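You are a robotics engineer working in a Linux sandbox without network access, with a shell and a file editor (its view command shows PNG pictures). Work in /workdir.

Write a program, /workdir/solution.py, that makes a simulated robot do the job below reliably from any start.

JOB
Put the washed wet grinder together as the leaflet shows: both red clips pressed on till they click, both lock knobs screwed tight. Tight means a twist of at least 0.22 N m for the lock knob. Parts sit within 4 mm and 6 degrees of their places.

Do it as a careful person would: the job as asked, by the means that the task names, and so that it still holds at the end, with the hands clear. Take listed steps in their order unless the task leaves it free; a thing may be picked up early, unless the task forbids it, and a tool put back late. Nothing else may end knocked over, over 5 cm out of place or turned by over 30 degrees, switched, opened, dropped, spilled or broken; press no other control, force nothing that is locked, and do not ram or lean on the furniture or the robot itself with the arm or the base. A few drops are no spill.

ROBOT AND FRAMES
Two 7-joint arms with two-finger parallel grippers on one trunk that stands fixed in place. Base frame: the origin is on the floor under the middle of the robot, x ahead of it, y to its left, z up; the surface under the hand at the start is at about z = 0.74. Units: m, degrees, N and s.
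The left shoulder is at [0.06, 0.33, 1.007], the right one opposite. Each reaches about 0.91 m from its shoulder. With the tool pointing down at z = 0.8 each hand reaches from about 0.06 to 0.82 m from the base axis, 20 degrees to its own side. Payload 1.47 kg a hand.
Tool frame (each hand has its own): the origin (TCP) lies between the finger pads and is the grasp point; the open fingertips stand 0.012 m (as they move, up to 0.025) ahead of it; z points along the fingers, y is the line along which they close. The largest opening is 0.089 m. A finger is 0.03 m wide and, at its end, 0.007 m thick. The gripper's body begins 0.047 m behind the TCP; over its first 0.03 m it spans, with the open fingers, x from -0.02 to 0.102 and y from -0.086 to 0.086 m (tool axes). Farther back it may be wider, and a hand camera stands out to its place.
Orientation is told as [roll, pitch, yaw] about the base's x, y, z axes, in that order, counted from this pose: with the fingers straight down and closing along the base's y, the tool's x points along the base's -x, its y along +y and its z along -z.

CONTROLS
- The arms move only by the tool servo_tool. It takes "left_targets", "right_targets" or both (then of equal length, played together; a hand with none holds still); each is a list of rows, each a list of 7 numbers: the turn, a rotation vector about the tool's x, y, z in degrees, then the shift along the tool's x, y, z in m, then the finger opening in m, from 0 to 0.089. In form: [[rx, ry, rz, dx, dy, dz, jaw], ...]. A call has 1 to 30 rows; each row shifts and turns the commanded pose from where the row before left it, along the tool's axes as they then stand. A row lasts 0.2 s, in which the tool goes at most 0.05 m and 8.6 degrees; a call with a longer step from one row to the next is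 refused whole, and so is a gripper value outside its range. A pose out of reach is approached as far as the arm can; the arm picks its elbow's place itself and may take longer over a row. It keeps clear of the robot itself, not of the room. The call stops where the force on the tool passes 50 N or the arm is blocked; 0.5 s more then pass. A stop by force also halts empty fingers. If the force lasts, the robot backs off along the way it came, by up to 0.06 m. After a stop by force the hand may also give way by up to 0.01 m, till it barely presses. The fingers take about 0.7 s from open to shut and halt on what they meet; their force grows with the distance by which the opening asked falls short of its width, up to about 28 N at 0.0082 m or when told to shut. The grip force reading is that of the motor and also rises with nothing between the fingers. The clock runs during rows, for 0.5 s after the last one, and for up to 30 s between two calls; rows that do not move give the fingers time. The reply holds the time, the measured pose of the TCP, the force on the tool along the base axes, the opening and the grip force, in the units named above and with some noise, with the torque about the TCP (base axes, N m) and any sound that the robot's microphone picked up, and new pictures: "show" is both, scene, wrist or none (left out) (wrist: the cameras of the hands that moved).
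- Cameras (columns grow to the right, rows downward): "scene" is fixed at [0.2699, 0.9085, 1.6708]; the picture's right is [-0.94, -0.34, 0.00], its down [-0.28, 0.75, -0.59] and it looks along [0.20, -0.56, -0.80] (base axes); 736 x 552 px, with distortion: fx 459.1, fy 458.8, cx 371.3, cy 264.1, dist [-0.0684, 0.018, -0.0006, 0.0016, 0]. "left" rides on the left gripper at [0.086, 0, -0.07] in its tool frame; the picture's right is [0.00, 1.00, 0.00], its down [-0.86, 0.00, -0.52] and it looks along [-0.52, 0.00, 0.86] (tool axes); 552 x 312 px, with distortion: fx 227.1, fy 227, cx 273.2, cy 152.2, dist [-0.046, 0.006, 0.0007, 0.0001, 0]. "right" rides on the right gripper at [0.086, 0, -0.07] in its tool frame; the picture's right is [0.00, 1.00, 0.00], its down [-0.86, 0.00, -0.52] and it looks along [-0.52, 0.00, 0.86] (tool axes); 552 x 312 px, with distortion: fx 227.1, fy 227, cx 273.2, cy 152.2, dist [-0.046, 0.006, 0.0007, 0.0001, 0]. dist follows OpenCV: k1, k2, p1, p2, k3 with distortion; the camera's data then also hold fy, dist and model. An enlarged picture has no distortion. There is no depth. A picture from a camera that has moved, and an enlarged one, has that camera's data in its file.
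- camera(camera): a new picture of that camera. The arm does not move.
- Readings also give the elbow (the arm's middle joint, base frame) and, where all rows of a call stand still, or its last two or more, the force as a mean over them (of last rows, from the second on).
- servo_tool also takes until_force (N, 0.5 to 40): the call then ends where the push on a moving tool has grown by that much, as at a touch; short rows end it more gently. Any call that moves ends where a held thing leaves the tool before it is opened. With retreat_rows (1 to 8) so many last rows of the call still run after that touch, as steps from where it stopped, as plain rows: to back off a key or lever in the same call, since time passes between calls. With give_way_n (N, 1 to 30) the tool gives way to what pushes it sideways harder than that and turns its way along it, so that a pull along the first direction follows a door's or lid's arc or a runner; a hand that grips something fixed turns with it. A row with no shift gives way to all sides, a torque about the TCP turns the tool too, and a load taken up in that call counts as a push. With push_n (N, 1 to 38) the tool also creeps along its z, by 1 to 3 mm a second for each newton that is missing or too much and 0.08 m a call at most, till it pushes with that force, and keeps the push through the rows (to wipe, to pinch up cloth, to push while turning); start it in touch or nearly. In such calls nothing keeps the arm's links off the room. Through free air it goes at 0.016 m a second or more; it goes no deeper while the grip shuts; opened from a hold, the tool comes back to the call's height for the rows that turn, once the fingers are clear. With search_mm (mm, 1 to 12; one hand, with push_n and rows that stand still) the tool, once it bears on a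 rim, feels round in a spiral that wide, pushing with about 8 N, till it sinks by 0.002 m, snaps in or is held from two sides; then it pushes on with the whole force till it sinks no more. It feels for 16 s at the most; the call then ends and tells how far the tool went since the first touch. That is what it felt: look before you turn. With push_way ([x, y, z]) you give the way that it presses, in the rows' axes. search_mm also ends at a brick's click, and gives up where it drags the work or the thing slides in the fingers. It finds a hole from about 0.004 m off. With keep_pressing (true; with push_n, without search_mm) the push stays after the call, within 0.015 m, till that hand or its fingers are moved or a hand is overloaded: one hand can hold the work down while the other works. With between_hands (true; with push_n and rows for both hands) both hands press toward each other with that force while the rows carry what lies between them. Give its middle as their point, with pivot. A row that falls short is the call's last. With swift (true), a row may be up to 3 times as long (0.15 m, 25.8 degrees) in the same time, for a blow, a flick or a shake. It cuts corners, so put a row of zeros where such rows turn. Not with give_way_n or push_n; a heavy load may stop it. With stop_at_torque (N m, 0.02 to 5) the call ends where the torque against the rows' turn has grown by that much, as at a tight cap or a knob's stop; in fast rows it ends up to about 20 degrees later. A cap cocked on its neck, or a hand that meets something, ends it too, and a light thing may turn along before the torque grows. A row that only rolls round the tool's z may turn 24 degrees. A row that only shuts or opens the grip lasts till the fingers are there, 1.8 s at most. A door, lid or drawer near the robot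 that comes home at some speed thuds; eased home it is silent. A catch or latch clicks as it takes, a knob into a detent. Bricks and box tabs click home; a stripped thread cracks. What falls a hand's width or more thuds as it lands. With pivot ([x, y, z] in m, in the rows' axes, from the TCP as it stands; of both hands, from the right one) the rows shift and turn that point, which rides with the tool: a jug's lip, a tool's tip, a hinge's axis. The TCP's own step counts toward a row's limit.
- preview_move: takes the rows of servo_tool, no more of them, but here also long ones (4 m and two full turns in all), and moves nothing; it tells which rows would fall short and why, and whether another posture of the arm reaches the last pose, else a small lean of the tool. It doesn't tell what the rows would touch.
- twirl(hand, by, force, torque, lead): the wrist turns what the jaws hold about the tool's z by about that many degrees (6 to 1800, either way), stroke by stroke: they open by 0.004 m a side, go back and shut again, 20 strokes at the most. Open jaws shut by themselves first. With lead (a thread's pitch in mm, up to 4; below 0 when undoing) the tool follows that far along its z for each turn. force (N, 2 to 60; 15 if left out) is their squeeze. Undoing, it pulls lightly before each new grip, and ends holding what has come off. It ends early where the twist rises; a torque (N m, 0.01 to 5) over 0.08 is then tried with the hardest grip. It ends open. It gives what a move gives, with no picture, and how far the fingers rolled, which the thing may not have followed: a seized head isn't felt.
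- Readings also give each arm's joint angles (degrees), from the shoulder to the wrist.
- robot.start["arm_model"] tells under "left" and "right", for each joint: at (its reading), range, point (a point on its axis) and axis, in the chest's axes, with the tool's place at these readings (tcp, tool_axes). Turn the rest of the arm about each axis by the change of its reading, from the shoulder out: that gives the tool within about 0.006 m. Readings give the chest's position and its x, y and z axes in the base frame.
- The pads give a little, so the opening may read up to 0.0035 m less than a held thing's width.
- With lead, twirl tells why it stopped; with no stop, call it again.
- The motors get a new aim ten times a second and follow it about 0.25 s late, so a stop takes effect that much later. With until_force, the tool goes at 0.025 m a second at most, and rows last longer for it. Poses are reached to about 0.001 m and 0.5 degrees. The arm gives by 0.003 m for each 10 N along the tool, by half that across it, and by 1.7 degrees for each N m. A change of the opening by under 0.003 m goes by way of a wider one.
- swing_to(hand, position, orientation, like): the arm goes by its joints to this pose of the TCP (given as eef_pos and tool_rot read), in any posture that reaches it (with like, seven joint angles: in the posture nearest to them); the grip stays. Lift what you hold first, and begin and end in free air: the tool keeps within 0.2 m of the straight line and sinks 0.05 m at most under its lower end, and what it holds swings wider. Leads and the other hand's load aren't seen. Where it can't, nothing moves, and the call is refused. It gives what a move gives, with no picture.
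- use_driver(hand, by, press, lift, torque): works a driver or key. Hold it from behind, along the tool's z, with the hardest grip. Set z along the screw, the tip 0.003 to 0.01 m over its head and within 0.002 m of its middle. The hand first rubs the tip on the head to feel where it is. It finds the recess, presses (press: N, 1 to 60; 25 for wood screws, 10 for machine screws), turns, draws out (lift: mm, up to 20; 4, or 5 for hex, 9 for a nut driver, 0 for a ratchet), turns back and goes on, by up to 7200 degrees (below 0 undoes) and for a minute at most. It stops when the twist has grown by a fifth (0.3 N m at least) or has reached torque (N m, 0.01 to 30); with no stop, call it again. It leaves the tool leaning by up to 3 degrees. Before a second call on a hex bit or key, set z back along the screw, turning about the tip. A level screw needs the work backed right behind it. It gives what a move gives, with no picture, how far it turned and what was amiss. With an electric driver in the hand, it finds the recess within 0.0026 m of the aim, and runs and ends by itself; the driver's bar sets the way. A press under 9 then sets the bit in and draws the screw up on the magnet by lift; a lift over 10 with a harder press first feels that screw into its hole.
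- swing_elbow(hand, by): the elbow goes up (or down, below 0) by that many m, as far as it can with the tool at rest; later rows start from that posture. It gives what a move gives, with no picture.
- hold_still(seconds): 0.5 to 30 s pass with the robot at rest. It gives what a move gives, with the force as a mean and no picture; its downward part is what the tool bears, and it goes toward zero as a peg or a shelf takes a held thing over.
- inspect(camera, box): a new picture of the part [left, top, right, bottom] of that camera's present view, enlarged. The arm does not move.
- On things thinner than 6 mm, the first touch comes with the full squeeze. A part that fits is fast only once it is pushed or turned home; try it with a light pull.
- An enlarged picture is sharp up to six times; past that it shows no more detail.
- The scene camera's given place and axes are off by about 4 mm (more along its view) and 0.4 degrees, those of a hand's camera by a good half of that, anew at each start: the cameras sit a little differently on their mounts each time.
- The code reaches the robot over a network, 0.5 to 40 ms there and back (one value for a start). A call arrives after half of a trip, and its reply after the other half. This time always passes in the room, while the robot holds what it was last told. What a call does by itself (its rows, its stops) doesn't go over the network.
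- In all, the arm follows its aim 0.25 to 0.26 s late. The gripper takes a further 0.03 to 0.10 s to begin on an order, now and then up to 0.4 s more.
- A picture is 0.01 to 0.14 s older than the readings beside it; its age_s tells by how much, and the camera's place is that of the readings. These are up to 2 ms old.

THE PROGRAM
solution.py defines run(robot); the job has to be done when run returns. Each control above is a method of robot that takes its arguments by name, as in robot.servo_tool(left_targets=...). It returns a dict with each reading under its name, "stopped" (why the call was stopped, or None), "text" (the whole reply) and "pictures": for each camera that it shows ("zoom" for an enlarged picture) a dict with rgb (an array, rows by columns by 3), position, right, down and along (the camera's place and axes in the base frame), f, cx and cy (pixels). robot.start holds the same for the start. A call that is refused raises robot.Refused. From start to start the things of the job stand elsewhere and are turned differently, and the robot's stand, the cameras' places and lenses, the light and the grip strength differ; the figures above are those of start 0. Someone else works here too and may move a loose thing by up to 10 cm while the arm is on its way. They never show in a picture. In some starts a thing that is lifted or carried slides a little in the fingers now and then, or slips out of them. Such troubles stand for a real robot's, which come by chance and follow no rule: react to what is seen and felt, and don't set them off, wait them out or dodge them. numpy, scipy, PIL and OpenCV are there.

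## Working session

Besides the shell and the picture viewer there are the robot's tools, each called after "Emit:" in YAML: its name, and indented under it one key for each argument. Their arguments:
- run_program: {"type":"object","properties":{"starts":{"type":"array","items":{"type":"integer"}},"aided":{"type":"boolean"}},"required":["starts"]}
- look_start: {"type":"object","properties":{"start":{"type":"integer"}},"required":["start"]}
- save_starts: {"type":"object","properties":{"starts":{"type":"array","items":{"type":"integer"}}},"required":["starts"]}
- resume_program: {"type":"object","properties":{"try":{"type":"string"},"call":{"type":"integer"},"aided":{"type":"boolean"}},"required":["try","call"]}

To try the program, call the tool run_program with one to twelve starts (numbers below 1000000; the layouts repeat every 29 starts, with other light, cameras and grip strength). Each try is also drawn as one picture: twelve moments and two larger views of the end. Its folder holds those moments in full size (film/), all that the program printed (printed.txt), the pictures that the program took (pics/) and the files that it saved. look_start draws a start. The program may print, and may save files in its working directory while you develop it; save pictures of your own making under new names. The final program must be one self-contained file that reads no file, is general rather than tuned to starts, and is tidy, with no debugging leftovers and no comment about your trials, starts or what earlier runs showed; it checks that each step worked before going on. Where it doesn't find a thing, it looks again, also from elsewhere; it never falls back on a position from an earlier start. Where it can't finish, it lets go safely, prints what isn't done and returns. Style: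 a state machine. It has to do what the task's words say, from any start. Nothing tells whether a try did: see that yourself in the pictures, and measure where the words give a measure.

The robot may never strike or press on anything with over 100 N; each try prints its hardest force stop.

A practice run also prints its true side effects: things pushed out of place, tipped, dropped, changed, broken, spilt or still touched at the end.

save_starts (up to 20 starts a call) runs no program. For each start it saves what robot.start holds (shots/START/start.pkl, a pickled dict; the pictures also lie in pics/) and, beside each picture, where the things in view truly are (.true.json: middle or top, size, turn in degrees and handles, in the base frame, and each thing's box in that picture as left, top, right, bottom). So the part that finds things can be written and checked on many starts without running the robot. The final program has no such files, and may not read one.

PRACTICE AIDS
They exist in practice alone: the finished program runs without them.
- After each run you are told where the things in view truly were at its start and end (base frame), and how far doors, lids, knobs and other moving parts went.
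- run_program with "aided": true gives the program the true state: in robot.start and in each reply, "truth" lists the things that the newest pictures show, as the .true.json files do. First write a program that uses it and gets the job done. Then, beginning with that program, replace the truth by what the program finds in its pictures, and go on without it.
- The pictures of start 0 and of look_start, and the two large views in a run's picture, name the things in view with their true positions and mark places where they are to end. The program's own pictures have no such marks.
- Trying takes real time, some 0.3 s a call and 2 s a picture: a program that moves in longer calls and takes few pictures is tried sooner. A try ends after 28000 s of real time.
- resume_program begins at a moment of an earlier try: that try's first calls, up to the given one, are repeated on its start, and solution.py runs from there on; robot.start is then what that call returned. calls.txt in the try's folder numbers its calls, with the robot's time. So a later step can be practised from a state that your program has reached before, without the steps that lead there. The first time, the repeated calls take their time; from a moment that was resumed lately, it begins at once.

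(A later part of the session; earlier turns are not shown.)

```bash
cd /workdir; wc -l src/*; cat src/a_geom.py src/b_parts.py
```

```text
  193 src/a_geom.py
  243 src/b_parts.py
  355 src/c_vision.py
  281 src/d_arm.py
  362 src/e_bench.py
   29 src/f_steps.py
  214 src/g_eyes.py
  354 src/h_job.py
    4 src/z_main.py
 2035 total
import contextlib
import functools
import itertools
import math

import cv2
import numpy as np
from scipy.spatial.transform import Rotation

MM = 0.001
UP = np.array([0.0, 0.0, 1.0])
TOOL_DOWN = np.diag([-1.0, 1.0, -1.0])


# ---------------------------------------------------------------- poses (4 x 4 matrices)

def pose(position=(0, 0, 0), axes=None):
    out = np.eye(4)
    out[:3, 3] = position
    if axes is not None:
        out[:3, :3] = axes
    return out


def shift(x=0.0, y=0.0, z=0.0):
    return pose((x, y, z))


def turn(axis, degrees):
    c, s = math.cos(math.radians(degrees)), math.sin(math.radians(degrees))
    i, j = {"x": (1, 2), "y": (2, 0), "z": (0, 1)}[axis]
    out = np.eye(4)
    out[i, i], out[i, j], out[j, i], out[j, j] = c, -s, s, c
    return out


def inverse(frame):
    return pose(-frame[:3, :3].T @ frame[:3, 3], frame[:3, :3].T)


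def apply(frame, points):
    return np.asarray(points, float) @ frame[:3, :3].T + frame[:3, 3]


def rotation(vector):
    return cv2.Rodrigues(np.asarray(vector, float))[0]


def rotation_vector(axes):
    return Rotation.from_matrix(axes[:3, :3]).as_rotvec()


def angle_between(a, b):
    return math.degrees(math.acos(np.clip((np.trace(a[:3, :3].T @ b[:3, :3]) - 1) / 2, -1, 1)))


def distance(a, b):
    return float(np.linalg.norm(a[:3, 3] - b[:3, 3]))


def heading(frame):
    return math.degrees(math.atan2(frame[1, 0], frame[0, 0]))


def lean(frame):
    return math.degrees(math.acos(np.clip(frame[2, 2], -1, 1)))


def wrap(degrees, period=360.0):
    return (degrees + period / 2) % period - period / 2


def unit(vectors):
    return vectors / np.maximum(np.linalg.norm(vectors, axis=-1, keepdims=True), 1e-12)


def raised(frame, height):
    return shift(z=height) @ frame


def between(a, b, share):
    swing = rotation(share * rotation_vector(inverse(a) @ b))
    return pose(a[:3, 3] + share * (b[:3, 3] - a[:3, 3]), a[:3, :3] @ swing)


def cross(a, b):
    return a[..., [1, 2, 0]] * b[..., [2, 0, 1]] - a[..., [2, 0, 1]] * b[..., [1, 2, 0]]


def tool_pose(position, yaw=0.0, pitch=0.0, roll=0.0):
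    return shift(*position) @ turn("z", yaw) @ turn("y", pitch) @ turn("x", roll) @ pose(axes=TOOL_DOWN)


# ---------------------------------------------------------------- shapes (built in mm, kept in m)

def circle(radius, x=0.0, y=0.0, count=48):
    angles = np.arange(count) * 2 * np.pi / count
    return np.c_[x + radius * np.cos(angles), y + radius * np.sin(angles)]


def rectangle(x0, x1, y0, y1, corner=0.0):
    (x0, x1), (y0, y1) = sorted((x0, x1)), sorted((y0, y1))
    corners = [(x1 - corner, y1 - corner), (x0 + corner, y1 - corner),
               (x0 + corner, y0 + corner), (x1 - corner, y0 + corner)]
    if not corner:
        return np.array(corners, float)
    arcs = np.radians(np.arange(4)[:, None] * 90 + np.linspace(0, 90, 6))
    return np.concatenate([np.c_[x + corner * np.cos(a), y + corner * np.sin(a)] for (x, y), a in zip(corners, arcs)])


class Shape:
    """Convex solids, and samples of their edges: point, tangent, and the normals of the two faces."""

    def __init__(self, spacing):
        self.spacing = spacing * MM
        self.solids = []
        self.corners = []
        self.point, self.tangent, self.first, self.second = (np.zeros((0, 3)) for _ in range(4))
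        self.sharp = np.zeros(0, bool)
        self.contrast = np.zeros(0)

    def add_edges(self, starts, ends, first, second):
        lengths = np.linalg.norm(ends - starts, axis=1)
        counts = np.maximum(1, np.round(lengths / self.spacing)).astype(int)
        edge = np.repeat(np.arange(len(starts)), counts)
        share = np.concatenate([(np.arange(n) + 0.5) / n for n in counts])[:, None]
        self.point = np.r_[self.point, starts[edge] + share * (ends - starts)[edge]]
        self.tangent = np.r_[self.tangent, unit(ends - starts)[edge]]
        self.first, self.second = np.r_[self.first, first[edge]], np.r_[self.second, second[edge]]
        self.sharp = np.r_[self.sharp, ((first * second).sum(1) < 0.8)[edge]]
        self.contrast = np.r_[self.contrast, np.zeros(len(edge))]

    def loft(self, layers, frame=np.eye(4), edges=True):
        """A convex solid through (outline, height) layers, from the bottom up."""
        rings = [apply(frame, np.c_[outline, np.full(len(outline), z)] * MM) for outline, z in layers]
        cap = np.tile(frame[:3, 2], (len(rings[0]), 1))
        bands = [unit(np.cross(np.roll(a, -1, 0) - a, b - a)) for a, b in zip(rings, rings[1:])]
        normals = np.concatenate(bands + [-cap[:1], cap[:1]])
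        anchors = np.concatenate(rings[:-1] + [rings[0][:1], rings[-1][:1]])
        self.solids.append((normals, (normals * anchors).sum(1)))
        self.corners.append(np.concatenate(rings))
        if edges:
            for ring, below, above in zip(rings, [-cap] + bands, bands + [cap]):
                self.add_edges(ring, np.roll(ring, -1, 0), below, above)
            for a, b, band in zip(rings, rings[1:], bands):
                self.add_edges(a, b, np.roll(band, 1, 0), band)
        return self

    def prism(self, outline, z0, z1, **options):
        return self.loft([(outline, z0), (outline, z1)], **options)

    def box(self, x0, x1, y0, y1, z0, z1, **options):
        return self.prism(rectangle(x0, x1, y0, y1), z0, z1, **options)

    def mark(self, outline, z, contrast=0, facing=1.0):
        """A line on a flat face (a hole's rim, or paint); contrast is 1 where it is brighter outside."""
        ring = np.c_[outline, np.full(len(outline), z)] * MM
        normal = np.tile(UP * facing, (len(ring), 1))
        known = len(self.sharp)
        self.add_edges(ring, np.roll(ring, -1, 0), normal, normal)
        self.sharp[known:] = True
        self.contrast[known:] = contrast * facing
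        return self

    def hides(self, points, eye, gap=0.4 * MM):
        """Which points lie in or behind a solid as seen from the eye (all in the shape's frame)."""
        rays = eye - points
        lengths = np.linalg.norm(rays, axis=1)
        rays = rays / lengths[:, None]
        hidden = np.zeros(len(points), bool)
        for normals, offsets in self.solids:
            room = offsets - 0.05 * MM - points @ normals.T
            slope = rays @ normals.T
            slope[np.abs(slope) < 1e-9] = 1e-9
            crossing = room / slope
            enter = np.where(slope < 0, crossing, gap).max(1)
            leave = np.where(slope > 0, crossing, np.inf).min(1)
            hidden |= (np.maximum(enter, gap) < leave) & (enter < lengths)
        return hidden

    def holds(self, points, margin=0.0):
        """For each point, in how many solids (grown by the margin) it lies."""
        return sum(((points @ normals.T - offsets).max(1) < margin).astype(int) for normals, offsets in self.solids)

    def seen_edges(self, eye):
        """The samples that are a visible outline or crease from the eye."""
        rays = eye - self.point
        first, second = (self.first * rays).sum(1) > 0, (self.second * rays).sum(1) > 0
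        index = np.flatnonzero((first != second) | (first & self.sharp))
        index = index[~self.hides(self.point[index], eye)]
        if len(self.solids) > 1:
            index = index[self.holds(self.point[index], 0.05 * MM) < 2]
        return index


# ---------------------------------------------------------------- the parts (mm, origin under the middle)

TABLE = 0.74
STUD_X, STUD_Y, STUD_TOP, TOWER_TOP = 172.0, 33.0, 248.0, 222.0
DRUM_FOOT = 53.0, 15.0
STONE_AXIS = shift(z=28 * MM) @ turn("y", 90)
WIPER_BLADE = shift(-1 * MM, 6 * MM) @ turn("z", -34)


def at(x, y, z):
    return shift(x * MM, y * MM, z * MM)


def disc(radius, x=0.0, y=0.0):
    """A coarse outline round a circle, for clearance tests."""
    return circle(radius / math.cos(math.pi / 16), x, y, 16)


def square(half, x=0.0, y=0.0):
    return rectangle(x - half, x + half, y - half, y + half)


def rounded_block(x0, x1, half_width, z0, z1, radius):
    layers = [(rectangle(x0, x1, -half_width, half_width, radius + 0.5), z0)]
    for angle in np.radians([0, 30, 60, 90]):
        inset = radius * (1 - math.cos(angle))
        outline = rectangle(x0 + inset, x1 - inset, inset - half_width, half_width - inset, radius + 0.5 - inset)
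        layers.append((outline, z1 - radius * (1 - math.sin(angle))))
    return layers


def base_shapes():
    look = Shape(7).loft(rounded_block(-117, 209, 109, 66, 84, 4.8))
    look.loft(rounded_block(135.5, 207.5, 59.8, 84, TOWER_TOP, 7.5))
    look.mark(circle(102.2, count=96), 84.6, -1).mark(circle(104.95, count=96), 84.6, 1)
    look.spacing = 1.5 * MM
    look.loft([(square(7.05), 84), (square(7.05), 95.7), (square(5.5), 98)])
    bulk = Shape(8).box(-119, 213, -112, 112, 0, 84).box(135, 208, -60, 60, 84, TOWER_TOP).box(-7, 7, -7, 7, 84, 98)
    for y in (-STUD_Y, STUD_Y):
        stud, tip = circle(4, STUD_X, y, 16), circle(3, STUD_X, y, 16)
        look.loft([(stud, TOWER_TOP), (stud, STUD_TOP - 1.5), (tip, STUD_TOP)])
        bulk.prism(square(4, STUD_X, y), TOWER_TOP, STUD_TOP)
    return look, bulk


def leaflet_shapes():
    look = Shape(10).box(-210, 210, 0, 0.5, 0, 297, frame=shift(z=5 * MM) @ turn("x", -29.5))
    return look, Shape(10).loft([(rectangle(-216, 216, -8, 200), 0), (rectangle(-216, 216, 130, 165), 272)])


def coupler_shapes():
    look = Shape(2).loft([(circle(28), 0), (circle(28), 11.7), (circle(25), 16)]).mark(square(7.4), 16, 1)
    return look, Shape(6).prism(disc(28), 0, 16)


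def drum_shapes():
    look, bulk = Shape(7), Shape(10)
    look.mark(circle(99, count=96), 110, 1).mark(circle(102, count=96), 110, -1)
    look.spacing = 2 * MM
    look.loft([(circle(6, count=16), 27), (circle(6, count=16), 63), (circle(2.9, count=16), 69)])
    for angle in range(0, 360, 15):
        bulk.box(99.3, 102, -13.5, 13.5, DRUM_FOOT[1], 110, frame=turn("z", angle))
    bulk.loft([(disc(DRUM_FOOT[0]), 0), (disc(100), DRUM_FOOT[1]), (disc(100), 27)])
    return look, bulk.prism(square(6), 27, 69)


def tipped(frame, angle):
    """The pose of the drum when it is rolled toward its +x, first over the edge of its foot, then of its wall."""
    radius, height = DRUM_FOOT
    knee = math.degrees(math.atan2(height, 102 - radius))
    for edge, share in ((at(radius, 0, 0), min(angle, knee)), (at(102, 0, height), max(0, angle - knee))):
        frame = frame @ edge @ turn("y", share) @ inverse(edge)
    return frame


def bush_shapes():
    return Shape(1.5).prism(circle(11), 0, 12).mark(circle(6.55), 12, 1), Shape(6).prism(disc(11), 0, 12)


def cradle_shapes():
    look, bulk = Shape(3), Shape(8)
    for side in (-1, 1):
        look.box(-85, 85, side * 27, side * 32.4, 0, 7.4).box(side * 73.5, side * 85, -27, 27, 0, 7.4)
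        look.box(-7.9, 7.9, side * 12.8, side * 68, 0, 7.4)
        peg = square(3.45, 0, side * 60)
        look.loft([(peg, 7.4), (peg, 31.8), (square(2.3, 0, side * 60), 34.3)])
        look.box(side * 82, side * 85, -4.5, 4.5, 7.4, 61.3).box(side * 73.5, side * 82, -4.5, 4.5, 7.4, 16)
        look.box(side * 9, side * 24.5, -4.6, 4.6, 5.5, 16)
        for x0, x1, z0, z1 in ((73.5, 85, 7.4, 61.3), (7, 24.5, 5.5, 39.8)):
            for y in (-1, 1):
                cheek, mouth = (rectangle(side * x0, side * x1, y * inner, y * 10.45) for inner in (4.6, 7))
                look.loft([(cheek, z0), (cheek, z1 - 4.4), (mouth, z1)])
        bulk.box(side * 73.5, side * 85, -10.5, 10.5, 0, 61.5).prism(square(4, 0, side * 60), 0, 34.5)
    look.prism(circle(13.5, count=24), 5.5, 39.8).prism(circle(10, count=24), 39.8, 101.5)
    look.spacing = 1.5 * MM
    tang = rectangle(-9, 9, -4, 4)
    look.loft([(tang, 101.5), (tang, 115), (rectangle(-7.2, 7.2, -2.1, 2.1), 118)])
    bulk.box(-85, 85, -32.5, 32.5, 0, 7.5).box(-8, 8, -68, 68, 0, 7.5).box(-24.5, 24.5, -13.5, 13.5, 0, 40)
    return look, bulk.prism(disc(10), 40, 118)


def stone_shapes():
    look = Shape(2).loft([(circle(26.4), -23), (circle(28), -21.4), (circle(28), 21.4), (circle(26.4), 23)], STONE_AXIS)
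    for z0, z1 in ((-32, -23), (23, 32)):
        look.prism(circle(4, count=12), z0, z1, frame=STONE_AXIS)
    return look, Shape(8).prism(disc(28), -23, 23, frame=STONE_AXIS).prism(square(4), -32, 32, frame=STONE_AXIS)


def clip_shapes():
    return Shape(1.2).box(-8.35, 8.35, -13.4, 13.4, 0, 17.5), Shape(6).box(-8.5, 8.5, -13.5, 13.5, 0, 18)


def wiper_shapes():
    return [Shape(spacing).box(-8.8, 8.8, -7.9, 7.9, 0, 44).box(-1.7, 1.7, 0, 29.3, 0, 34, frame=WIPER_BLADE)
            for spacing in (1.5, 6)]


def lid_shapes():
    look = Shape(7).mark(circle(104, count=96), 9.8).prism(circle(19.5), 9.8, 24).mark(circle(12), 24, 1)
    return look, Shape(10).prism(disc(104), 0, 10).prism(disc(20), 10, 24)


def arm_shapes():
    look = Shape(4).prism(rectangle(-21.6, 160, -19.9, 19.9, 8), 0, 13).prism(rectangle(148.2, 197.8, -53.6, 53.6, 10), 0, 13)
    look.spacing = 1.5 * MM
    look.mark(rectangle(-9.85, 9.85, -4.9, 4.9), 13, 1)
    for y in (-STUD_Y, STUD_Y):
        look.mark(circle(4.7, STUD_X, y, 20), 13, 1)
    return look, Shape(8).box(-22, 150, -20, 20, 0, 13).box(148, 198, -54, 54, 0, 13)


def knob_shapes():
    look = Shape(2).loft([(circle(15.7), 7), (circle(15.7), 21), (circle(15), 22)]).prism(circle(10), 0, 7)
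    return look, Shape(6).prism(disc(16.5), 0, 22)


def pedestal_shapes():
    shape = Shape(20).prism(disc(70), 0, 330)
    return shape, shape


class Kind:
    """A sort of part: `look` is its shape for the cameras, `bulk` for clearance; it repeats every `period` degrees.

    `tint` is its colour against the worktop: log ratios of brightness, red to green and blue to green."""

    def __init__(self, name, shapes, count, period, tint):
        self.name, self.count, self.period, self.tint = name, count, period, np.array(tint)
        self.look, self.bulk = shapes
        corners = np.concatenate(self.bulk.corners)
        self.low, self.high = corners.min(0), corners.max(0)
        self.middle = (self.low + self.high) / 2
        self.radius = float(np.linalg.norm((corners - self.middle)[:, :2], axis=1).max())
        self.box = np.array(list(itertools.product(*zip(self.low, self.high))))


BASE = Kind("grinder base", base_shapes(), 1, 360, (0.5, 0.0, 0.0))
LEAFLET = Kind("leaflet", leaflet_shapes(), 1, 360, (0.2, 0.0, 0.0))
COUPLER = Kind("black coupler", coupler_shapes(), 1, 90, (-0.65, 0.0, 0.04))
DRUM = Kind("grinder drum", drum_shapes(), 1, 0, (-0.65, 0.0, 0.0))
BUSH = Kind("white bush", bush_shapes(), 1, 0, (0.25, 0.0, 0.0))
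CRADLE = Kind("roller cradle", cradle_shapes(), 1, 180, (-0.45, -0.38, 0.45))
STONE = Kind("roller stone", stone_shapes(), 2, 180, (-0.4, 0.0, 0.02))
CLIP = Kind("red clip", clip_shapes(), 2, 180, (-0.4, 0.92, 0.0))
WIPER = Kind("green wiper", wiper_shapes(), 2, 360, (-0.55, -0.45, -0.27))
LID = Kind("drum lid", lid_shapes(), 1, 0, (-0.2, 0.0, 0.0))
ARM = Kind("lock arm", arm_shapes(), 1, 360, (0.45, 0.0, -0.03))
KNOB = Kind("lock knob", knob_shapes(), 2, 0, (-0.78, 0.0, 0.02))
PEDESTAL = Kind("arm pedestal", pedestal_shapes(), 2, 0, (0.5, 0.0, 0.0))
LARGE = (LEAFLET, BASE, DRUM, LID, ARM)
SMALL = (CRADLE, WIPER, CLIP, COUPLER, KNOB, STONE, BUSH)


SEEN, CLEAR, SURE = 0.3, 0.37, 0.5


class Thing:
    """A thing in the room: `score` tells how surely it was seen, `support` what it is fitted on."""

    def __init__(self, kind, frame, score=1.0):
        self.kind, self.frame, self.score = kind, frame, score
        self.sighting = self.support = self.in_hand = None

    @property
    def middle(self):
        return apply(self.frame, self.kind.middle)

    @property
    def top(self):
        return float(apply(self.frame, self.kind.box)[:, 2].max())

    def gap(self, points, cap):
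        """The least distance from any of the points to this thing, if under `cap`."""
        local = apply(inverse(self.frame), points)
        local = local[((local > self.kind.low - cap) & (local < self.kind.high + cap)).all(1)]
        if not len(local):
            return cap
        return min(cap, *(float((local @ normals.T - offsets).max(1).min()) for normals, offsets in self.kind.bulk.solids))


# ---------------------------------------------------------------- the hand (tool frame)

def tip_reach(opening):
    """How far the fingertips stand ahead of the TCP; the linkage swings them forward as it shuts."""
    return math.sqrt(0.055 ** 2 - (0.0355 - (0.089 - opening) / 2) ** 2) - 0.030


def finger_shape(opening, grow=0.0):
    half, tip = opening / 2 / MM, tip_reach(opening) / MM
    knuckle_y = half + np.interp(opening, [0.02, 0.06, 0.089], [52, 47, 41.5])
    knuckle_z = tip - np.interp(opening, [0, 0.02, 0.06, 0.089], [61, 68, 77, 80])
    shape = Shape(5)
    for side in (-1, 1):
        shape.box(-15 - grow, 15 + grow, side * (half - grow), side * (half + 7 + grow), tip - 38, tip + grow)
        shape.box(-8 - grow, 8 + grow, side * (half + 7), side * (half + 14 + grow), tip - 40, tip - 9 + grow)
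        shape.loft([(rectangle(-13, 13, side * (half + 3), side * knuckle_y), knuckle_z - 6),
                    (rectangle(-13, 13, side * (half + 3), side * knuckle_y), knuckle_z + 4),
                    (rectangle(-14, 14, side * (half + 3), side * (half + 19)), tip - 39)])
    return shape


def palm_points():
    shape = Shape(7)
    for z0, z1 in ((-75, -47), (-103, -75), (-131, -103), (-160, -131)):
        shape.loft([(rectangle(np.interp(z, [-160, -47], [-38, -20]), np.interp(z, [-160, -47], [38, 29]), -52, 52), z)
                    for z in (z0, z1)])
    shape.box(-57, -32, -13, 13, -120, -82)
    camera = shift(92 * MM, 0, -83 * MM) @ turn("y", -31)
    shape.box(-13, 13, -13, 13, -13, 13, frame=camera).box(-72, -13, -5, 5, -5, 5, frame=camera)
    return shape.point


PALM = palm_points()


@functools.lru_cache(maxsize=None)
def hand_points(millimetres):
    """Points on the fingertips, and on the rest of the hand, at that opening."""
    points = finger_shape(millimetres * MM).point
    low = points[:, 2] > tip_reach(millimetres * MM) - 0.0385
    return points[low], np.r_[points[~low], PALM]
```

```bash
cd /workdir; cat src/c_vision.py
```

```text
# ---------------------------------------------------------------- pictures

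NEAREST = 0.16
UPRIGHT = (np.eye(4),)


class View:
    """A picture with its camera; the mount's correction is shared by all views of that camera."""

    def __init__(self, picture, mount):
        self.rgb = picture["rgb"]
        self.height, self.width = self.rgb.shape[:2]
        self.focal = float(picture["f"]), float(picture.get("fy", picture["f"]))
        self.centre = float(picture["cx"]), float(picture["cy"])
        self.lens = [float(value) for value in picture.get("dist", [0.0] * 5)]
        axes = np.c_[picture["right"], picture["down"], picture["along"]]
        self.stated = pose(picture["position"], Rotation.from_matrix(axes).as_matrix())
        self.mount = mount
        self.screens = []
        self.smoothed, self.fields = {}, {}

    @property
    def frame(self):
        return self.stated @ self.mount

    @property
    def eye(self):
        return self.frame[:3, 3]

    def pixel_size(self, point):
        return max(apply(inverse(self.frame), point)[2], 0.02) / self.focal[0]

    def pixels(self, x, y, z):
        z = np.maximum(z, 1e-3)
        x, y = x / z, y / z
        if any(self.lens):
            k1, k2, p1, p2, k3 = self.lens
            r2 = np.minimum(x * x + y * y, 4.0)
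            gain = 1 + r2 * (k1 + r2 * (k2 + r2 * k3)) + 2 * (p1 * y + p2 * x)
            x, y = x * gain + p2 * r2, y * gain + p1 * r2
        return x * self.focal[0] + self.centre[0], y * self.focal[1] + self.centre[1]

    def project(self, points):
        return np.stack(self.pixels(*np.moveaxis(apply(inverse(self.frame), points), -1, 0)), -1).clip(-9e3, 9e3)

    def ahead(self, points):
        return points[(points - self.eye) @ self.frame[:3, 2] > 0.01]

    def inside(self, pixels, border=2.0):
        return ((pixels >= border) & (pixels <= [self.width - 1 - border, self.height - 1 - border])).all(-1)

    def screened(self, points, screens=()):
        """Which points are hidden by the fingers or by other things."""
        hidden = np.zeros(len(points), bool)
        for shape, frame in itertools.chain(self.screens, screens):
            back = inverse(frame)
            hidden |= shape.hides(apply(back, points), apply(back, self.eye))
        return hidden

    def silhouette(self, placed):
        """The pixels that (shape, frame) pairs cover."""
        mask = np.zeros((self.height, self.width), np.uint8)
        for shape, frame in placed:
            for corners in shape.corners:
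                points = self.ahead(apply(frame, corners))
                if len(points) > 2:
                    hull = cv2.convexHull(np.round(8 * self.project(points)).astype(np.int32))
                    cv2.fillConvexPoly(mask, hull, 1, shift=3)
        return mask

    def image(self, blur):
        if blur not in self.smoothed:
            self.smoothed[blur] = cv2.GaussianBlur(self.rgb.astype(np.float32), (0, 0), blur)
        return self.smoothed[blur]

    def edge_field(self, scale):
        """The edges' directions (as doubled angles), spread over about `scale` pixels."""
        scale = 2 ** max(0, round(math.log2(scale)))
        if scale not in self.fields:
            image = np.log(self.image(0.5 * scale) + 20)
            across, down = (cv2.Sobel(image, cv2.CV_32F, *order) * scale / 8 for order in ((1, 0), (0, 1)))
            field = np.dstack([(across ** 2 - down ** 2).mean(2), (2 * across * down).mean(2)])
            field /= np.linalg.norm(field, axis=2, keepdims=True) + 0.035 ** 2
            self.fields[scale] = cv2.GaussianBlur(field, (0, 0), 0.6 * scale)
        return self.fields[scale]

    def edge_offsets(self, pixels, normals, contrast, reach):
        """Offset along each normal to the likeliest edge within about `reach` pixels, and its strength."""
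        scale = 2 ** max(0, round(math.log2(reach / 3)))
        step = 0.5 * scale
        offsets = np.arange(-math.ceil(2.5 * reach / step) - 2, math.ceil(2.5 * reach / step) + 3) * step
        along = np.c_[-normals[:, 1], normals[:, 0]] * scale
        line = pixels[:, None] + offsets[None, :, None] * normals[:, None]
        profile = sum(lookup(self.image(0.7 * scale), line + k * along[:, None]) for k in (-1.5, 0, 1.5)) / 3
        change = profile[:, 2:] - profile[:, :-2]
        slope = np.linalg.norm(change, axis=2) * (change.sum(2) * contrast[:, None] >= 0)
        level = cv2.blur(profile.mean(2), (7, 1))[:, 2:-2]
        left, middle, right = slope[:, :-2], slope[:, 1:-1], slope[:, 2:]
        strength = middle / (1.0 + 0.02 * level)
        merit = ((middle >= left) & (middle > right)) * strength / (strength + 3) * np.exp(
            -0.5 * (offsets[2:-2] / reach) ** 2)
        best = np.arange(len(pixels)), merit.argmax(1)
        bend = np.minimum(left[best] - 2 * middle[best] + right[best], -1e-6)
        fine = np.clip(0.5 * (left[best] - right[best]) / bend, -0.5, 0.5)
        return offsets[2:-2][best[1]] + fine * step, strength[best] * (merit[best] > 0)


def lookup(image, pixels, border=cv2.BORDER_REPLICATE):
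    return cv2.remap(image, pixels.astype(np.float32), None, cv2.INTER_LINEAR, borderMode=border)


class Match:
    """The visible edges of a placed shape in one view."""

    def __init__(self, view, shape, frame, screens=(), whole=False):
        self.view, self.shape = view, shape
        self.index = index = shape.seen_edges(apply(inverse(frame), view.eye))
        if not whole:
            points = apply(frame, shape.point[index])
            keep = view.inside(view.project(points), 4)
            self.index = index[keep][~view.screened(points[keep], screens)]
        self.share = len(self.index) / max(len(index), 1)
        self.move(frame)

    def move(self, frame):
        self.points = apply(frame, self.shape.point[self.index])
        self.pixels = self.view.project(self.points)
        ahead = self.points + 0.2 * MM * self.shape.tangent[self.index] @ frame[:3, :3].T
        along = unit(self.view.project(ahead) - self.pixels)
        self.normals = np.c_[-along[:, 1], along[:, 0]]
        self.grain = self.view.pixel_size(self.points.mean(0) if len(self.index) else frame[:3, 3])

    def equations(self, reach):
        """For each sample: the offset to the picture's edge, its weight, and how it follows a shift of the point."""
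        reach = max(1.2, reach / self.grain)
        offset, strength = self.view.edge_offsets(self.pixels, self.normals, self.shape.contrast[self.index], reach)
        weight = np.clip((strength - 0.6) / 2.0, 0, 1) / (1 + (offset / (0.7 * reach)) ** 2) ** 2
        gradient = np.stack([((self.view.project(self.points + step) - self.pixels) * self.normals).sum(1)
                             for step in np.eye(3) * 1e-5], 1) / 1e-5
        return offset, weight / (0.7 ** 2 + (0.35 * MM / self.grain) ** 2), gradient

    def likeness(self, field, columns, rows):
        """How well the picture's edges run like the shape's, for each row of places of the samples."""
        x, y = self.normals.T
        seen = cv2.remap(field, columns.astype(np.float32, copy=False), rows.astype(np.float32, copy=False),
                         cv2.INTER_LINEAR)
        return seen.reshape(len(seen), -1) @ np.float32([x * x - y * y, 2 * x * y]).T.ravel() / len(x)

    def quality(self, blur=0.5 * MM):
        if len(self.index) < 8:
            return 0.0
        return float(self.likeness(self.view.edge_field(blur / self.grain), *self.pixels.T[:, None])[0])


def agreement(kind, frame, views, screens):
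    """How well the views bear out that a part stands at this pose, from 0 to 1."""
    matches = [Match(view, kind.look, frame, screens) for view in views]
    return float(np.median([match.quality() for match in matches if len(match.index) >= 8] or [0.0]))


def evidence(kind, frame, views, screens, blur=0.5 * MM):
    """Like agreement, but a pose that accounts for more edges counts for more."""
    matches = [Match(view, kind.look, frame, screens) for view in views]
    return sum(len(match.index) * (match.quality(blur) - 0.25) for match in matches)


def spread(x, y, z, about_x, about_y, about_z):
    """How unsure a pose is: mm along and degrees about three axes."""
    return np.r_[np.array([x, y, z]) * MM, np.radians([about_x, about_y, about_z])] + 1e-7


def fit(shape, start, views, unsure, reach, screens=(), about=None, mount_unsure=None):
    """Move a shape from `start` till its edges lie on the pictures'; `unsure` is told in the frame `about`.

    With `mount_unsure`, the camera's mount is corrected along the way."""
    about = pose(start[:3, 3]) if about is None else about
    prior = 1 / np.r_[unsure, spread(0, 0, 0, 0, 0, 0) if mount_unsure is None else mount_unsure] ** 2
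    mount, mount_start = views[0].mount, views[0].mount.copy()
    state, frame = np.zeros(12), start
    for count, width in enumerate(np.r_[np.geomspace(reach, 0.35 * MM, 8), 0.35 * MM]):
        if count % 3 == 0:
            matches = [match for view in views if len((match := Match(view, shape, frame, screens)).index) > 3]
        normal, pull = np.diag(prior), -prior * state
        for match in matches:
            match.move(frame)
            offset, weight, gradient = match.equations(width)
            rows = np.hstack([sign * np.c_[gradient @ at[:3, :3], cross(match.points - at[:3, 3], gradient) @ at[:3, :3]]
                              for sign, at in ((1, about @ shift(*state[:3])), (-1, match.view.frame))])
            normal, pull = normal + rows.T @ (rows * weight[:, None]), pull + rows.T @ (weight * offset)
        state += np.linalg.solve(normal, pull)
        frame = about @ pose(state[:3], rotation(state[3:6])) @ inverse(about) @ start
        if mount_unsure is not None:
            mount[:] = mount_start @ pose(state[6:9], rotation(state[9:]))
    return frame


def grid(half, step):
    """Level offsets within a square."""
    line = np.arange(-math.ceil(half / step), math.ceil(half / step) + 1) * step
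    return np.stack(np.meshgrid(line, line, [0.0], indexing="ij"), -1)[:, :, 0]


def sweep_edges(view, shape, frames, offsets, step, covered, whole=True):
    """For each frame, the offset at which the shape's edges agree best with the picture: (score, frame), best first."""
    field = view.edge_field(step / view.pixel_size(frames[0][:3, 3])) * (1 - covered)[..., None]
    shifts = np.ascontiguousarray((offsets @ view.frame[:3, :3]).T[..., None], np.float32)
    found = []
    for frame in frames:
        match = Match(view, shape, frame, whole=whole)
        match.index = match.index[np.linspace(0, len(match.index) - 1, 40).astype(int)]
        match.move(frame)
        local = np.ascontiguousarray(apply(inverse(view.frame), match.points).T[:, None], np.float32)
        scores = match.likeness(field, *view.pixels(*(local + shifts)))
        found.append((float(scores.max()), shift(*offsets[scores.argmax()]) @ frame))
    return sorted(found, key=lambda item: -item[0])


def fit_coarsely(shape, frame, views, unsure):
    """Shift the shape and the camera's mount so that they account for where each view shows the shape."""
    rows, seen = [], []
    for view in views:
        found = sweep_edges(view, shape, [frame], grid(0.021, 1.5 * MM).reshape(-1, 3), 1.5 * MM,
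                            view.silhouette(view.screens), whole=False)[0][1]
        ray = view.frame[:3, 2]
        rows.append((np.eye(3) - np.outer(ray, UP) / ray[2])[:2] @ np.c_[np.eye(3)[:, :2], -view.frame[:3, :2]])
        seen.append(found[:2, 3] - frame[:2, 3])
    rows, seen = np.concatenate(rows), np.concatenate(seen)
    weight = np.ones(len(seen))
    for _ in range(8):
        prior = np.diag((MM / np.r_[unsure[:2], 4 * MM, 4 * MM]) ** 2)
        state = np.linalg.solve(rows.T @ (rows * weight[:, None]) + prior, rows.T @ (weight * seen))
        weight = 1 / (1 + ((rows @ state - seen) / (1.5 * MM)) ** 2)
    views[0].mount[:] = views[0].mount @ shift(*state[2:])
    return shift(*state[:2]) @ frame


def tints(colours):
    logs = np.log(np.asarray(colours, np.float32) + 8)
    return np.stack([logs.mean(-1), logs[..., 0] - logs[..., 1], logs[..., 2] - logs[..., 1]], -1)


def tint_misfit(view, kind, frame, covered):
    """How far the colour within the part's outline is from its own, in units of the usual scatter."""
    outline = view.silhouette([(kind.bulk if kind in (DRUM, LID) else kind.look, frame)])
    width = max(1, round(2 * MM / view.pixel_size(frame[:3, 3])))
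    inner, near, far = (change(outline, np.ones((2 * steps * width + 1,) * 2, np.uint8))
                        for change, steps in ((cv2.erode, 1), (cv2.dilate, 2), (cv2.dilate, 9)))
    inner, around = inner > covered, (far > near) > covered
    if inner.sum() < 3 or around.sum() < 3:
        return 9.0
    seen = tints(np.percentile(view.rgb[inner], 75 if kind is BUSH else 50, 0)) - tints(np.median(view.rgb[around], 0))
    colourful = np.linalg.norm(kind.tint[1:])
    return float(np.linalg.norm((seen - kind.tint) / [0.25, *[0.06 + 0.25 * colourful] * 2]))


def blobs(view, kind, centre, half, covered, count):
    """Places near the centre, at its height, that stand out from their surroundings in the part's colour."""
    places = centre + grid(half, 2.5 * MM)
    pixels = view.project(places)
    free = lookup(1 - covered, pixels, cv2.BORDER_CONSTANT).astype(np.float32)
    free *= places[..., 0] > NEAREST
    colours = lookup(view.image(0.7), pixels)
    colours = tints(cv2.dilate(colours, np.ones((3, 3))) if kind.tint[0] > 0 else colours) * free[..., None]
    size = min(kind.radius, 0.05) / (2.5 * MM)
    weight = cv2.GaussianBlur(free, (0, 0), 0.4 * size)
    colours = cv2.GaussianBlur(colours, (0, 0), 0.4 * size) / (weight[..., None] + 1e-3) * np.float32([1, 3, 3])
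    way, merits = unit(kind.tint * [1, 3, 3]), []
    for step in np.round(circle(1.5 * size * (1.5 if kind is CRADLE else 1), count=8)).astype(int):
        contrast = colours - np.roll(colours, step, (0, 1))
        along = contrast @ way
        merit = along - 0.6 * np.linalg.norm(contrast - along[..., None] * way, axis=2)
        merits.append(np.where(np.roll(weight, step, (0, 1)) > 0.3, merit, 0.3 * (kind.tint * [1, 3, 3]) @ way))
    merit = np.sort(merits, 0)[1:4].mean(0) * (free > 0.5)
    peaks = (merit == cv2.dilate(merit, np.ones((2 * int(size) + 1,) * 2))) & (merit > 0.12 * (kind.tint * [1, 3, 3]) @ way)
    return places[peaks][np.argsort(-merit[peaks])[:count]]


def outlines(view, kind, centre, half, covered, count):
    """Places near the centre where the picture's edges run like those of an upright round part."""
    tile, step = 0.05, 2 * MM
    places = centre + grid(half, 2 * tile).reshape(-1, 3)
    found = [sweep_edges(view, kind.look, [shift(*place)], grid(tile, step).reshape(-1, 3), step, covered)[0]
             for place in places[view.inside(view.project(places), -25) & (places[:, 0] > NEAREST - tile)]]
    return [frame[:3, 3] for score, frame in sorted(found, key=lambda item: -item[0])[:count] if score > 0.25]


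class Sighting:
    """A guess at a part's pose, fitted to a view and marked by how well the view bears it out."""

    def __init__(self, view, kind, frame, reach, screens):
        self.view, self.kind = view, kind
        pivot = pose(apply(frame, kind.middle))
        self.frame = fit(kind.look, frame, [view], spread(8, 8, 0, 0, 0, 10), reach, screens, pivot)
        self.line = apply(inverse(view.frame) @ self.frame, kind.middle)
        match = Match(view, kind.look, self.frame, screens)
        self.share, self.quality = match.share, match.quality()
        self.misfit = tint_misfit(view, kind, self.frame, view.silhouette(screens + view.screens))
        self.score = self.quality - 0.1 * max(0.0, self.misfit - 1.5) - 0.5 * max(0.0, 0.8 - self.share)


def turned(kind, place, angles, rest=UPRIGHT[0]):
    """Poses of a part with its middle over the place, which is on the surface that it rests on."""
    middle = apply(rest, kind.middle) * [1, 1, 0]
    return [shift(*place) @ turn("z", angle) @ shift(*-middle) @ rest for angle in angles]


def distinct(found, count):
    """The best of the (score, frame) pairs that are turned well apart."""
    kept = []
    for score, frame in found:
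        if score > max(0.12, 0.6 * found[0][0]) and all(angle_between(frame, other) > 25 for other in kept):
            kept.append(frame)
    return kept[:count]


def sight_near(view, kind, place, half, screens, rests=UPRIGHT):
    """The likeliest poses of a part that rests within `half` of the place."""
    covered = view.silhouette(screens + view.screens)
    step = max(2 * MM, kind.radius / 20, half / 8)
    angles = np.arange(0, kind.period or 1, 1.3 * math.degrees(step / kind.radius))
    frames = [frame for rest in rests
              for frame in turned(kind, place, angles if rest[2, 2] ** 2 > 0.9 else np.arange(0, 360, 12), rest)]
    found = sweep_edges(view, kind.look, frames, grid(half, step).reshape(-1, 3), step, covered)
    return best_first([Sighting(view, kind, frame, step, screens) for frame in distinct(found, 2 + len(rests))])


def sightings(view, kind, centre, half, screens, rests=UPRIGHT):
    """The likeliest poses of parts of a kind that rest within `half` of the centre, at the centre's height."""
    covered = view.silhouette(screens + view.screens)
    if kind in SMALL:
        height = UP * min(kind.middle[2], 0.02)
        places = list(blobs(view, kind, centre + height, half, covered, kind.count + 4) - height)
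        if not kind.period:
            places += [place for place in outlines(view, kind, centre, half, covered, kind.count + 2)
                       if all(np.linalg.norm(place - other) > 0.006 for other in places)]
        return best_first([sighting for place in places for sighting in
                           sight_near(view, kind, place, max(0.008, 0.4 * kind.radius), screens, rests)[:1]])
    step = 10 * MM
    offsets = grid(half, step).reshape(-1, 3)
    offsets = offsets[view.inside(view.project(centre + offsets), -20) & (centre[0] + offsets[:, 0] > NEAREST)]
    if not len(offsets):
        return []
    angles = np.arange(-130, -50, 4) if kind is LEAFLET else np.arange(0, kind.period or 1, 15 if kind is BASE else 8)
    found = []
    for frame in distinct(sweep_edges(view, kind.look, turned(kind, centre, angles), offsets, step, covered), 2):
        frames = [frame @ turn("z", angle) for angle in (np.arange(-12, 13, 2) if kind.period else [0])]
        frame = sweep_edges(view, kind.look, frames, grid(0.02, 4 * MM).reshape(-1, 3), 4 * MM, covered)[0][1]
        found.append(Sighting(view, kind, frame, 4 * MM, screens))
    return best_first(found)


def best_first(found):
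    return sorted(found, key=lambda sighting: -sighting.score)
```

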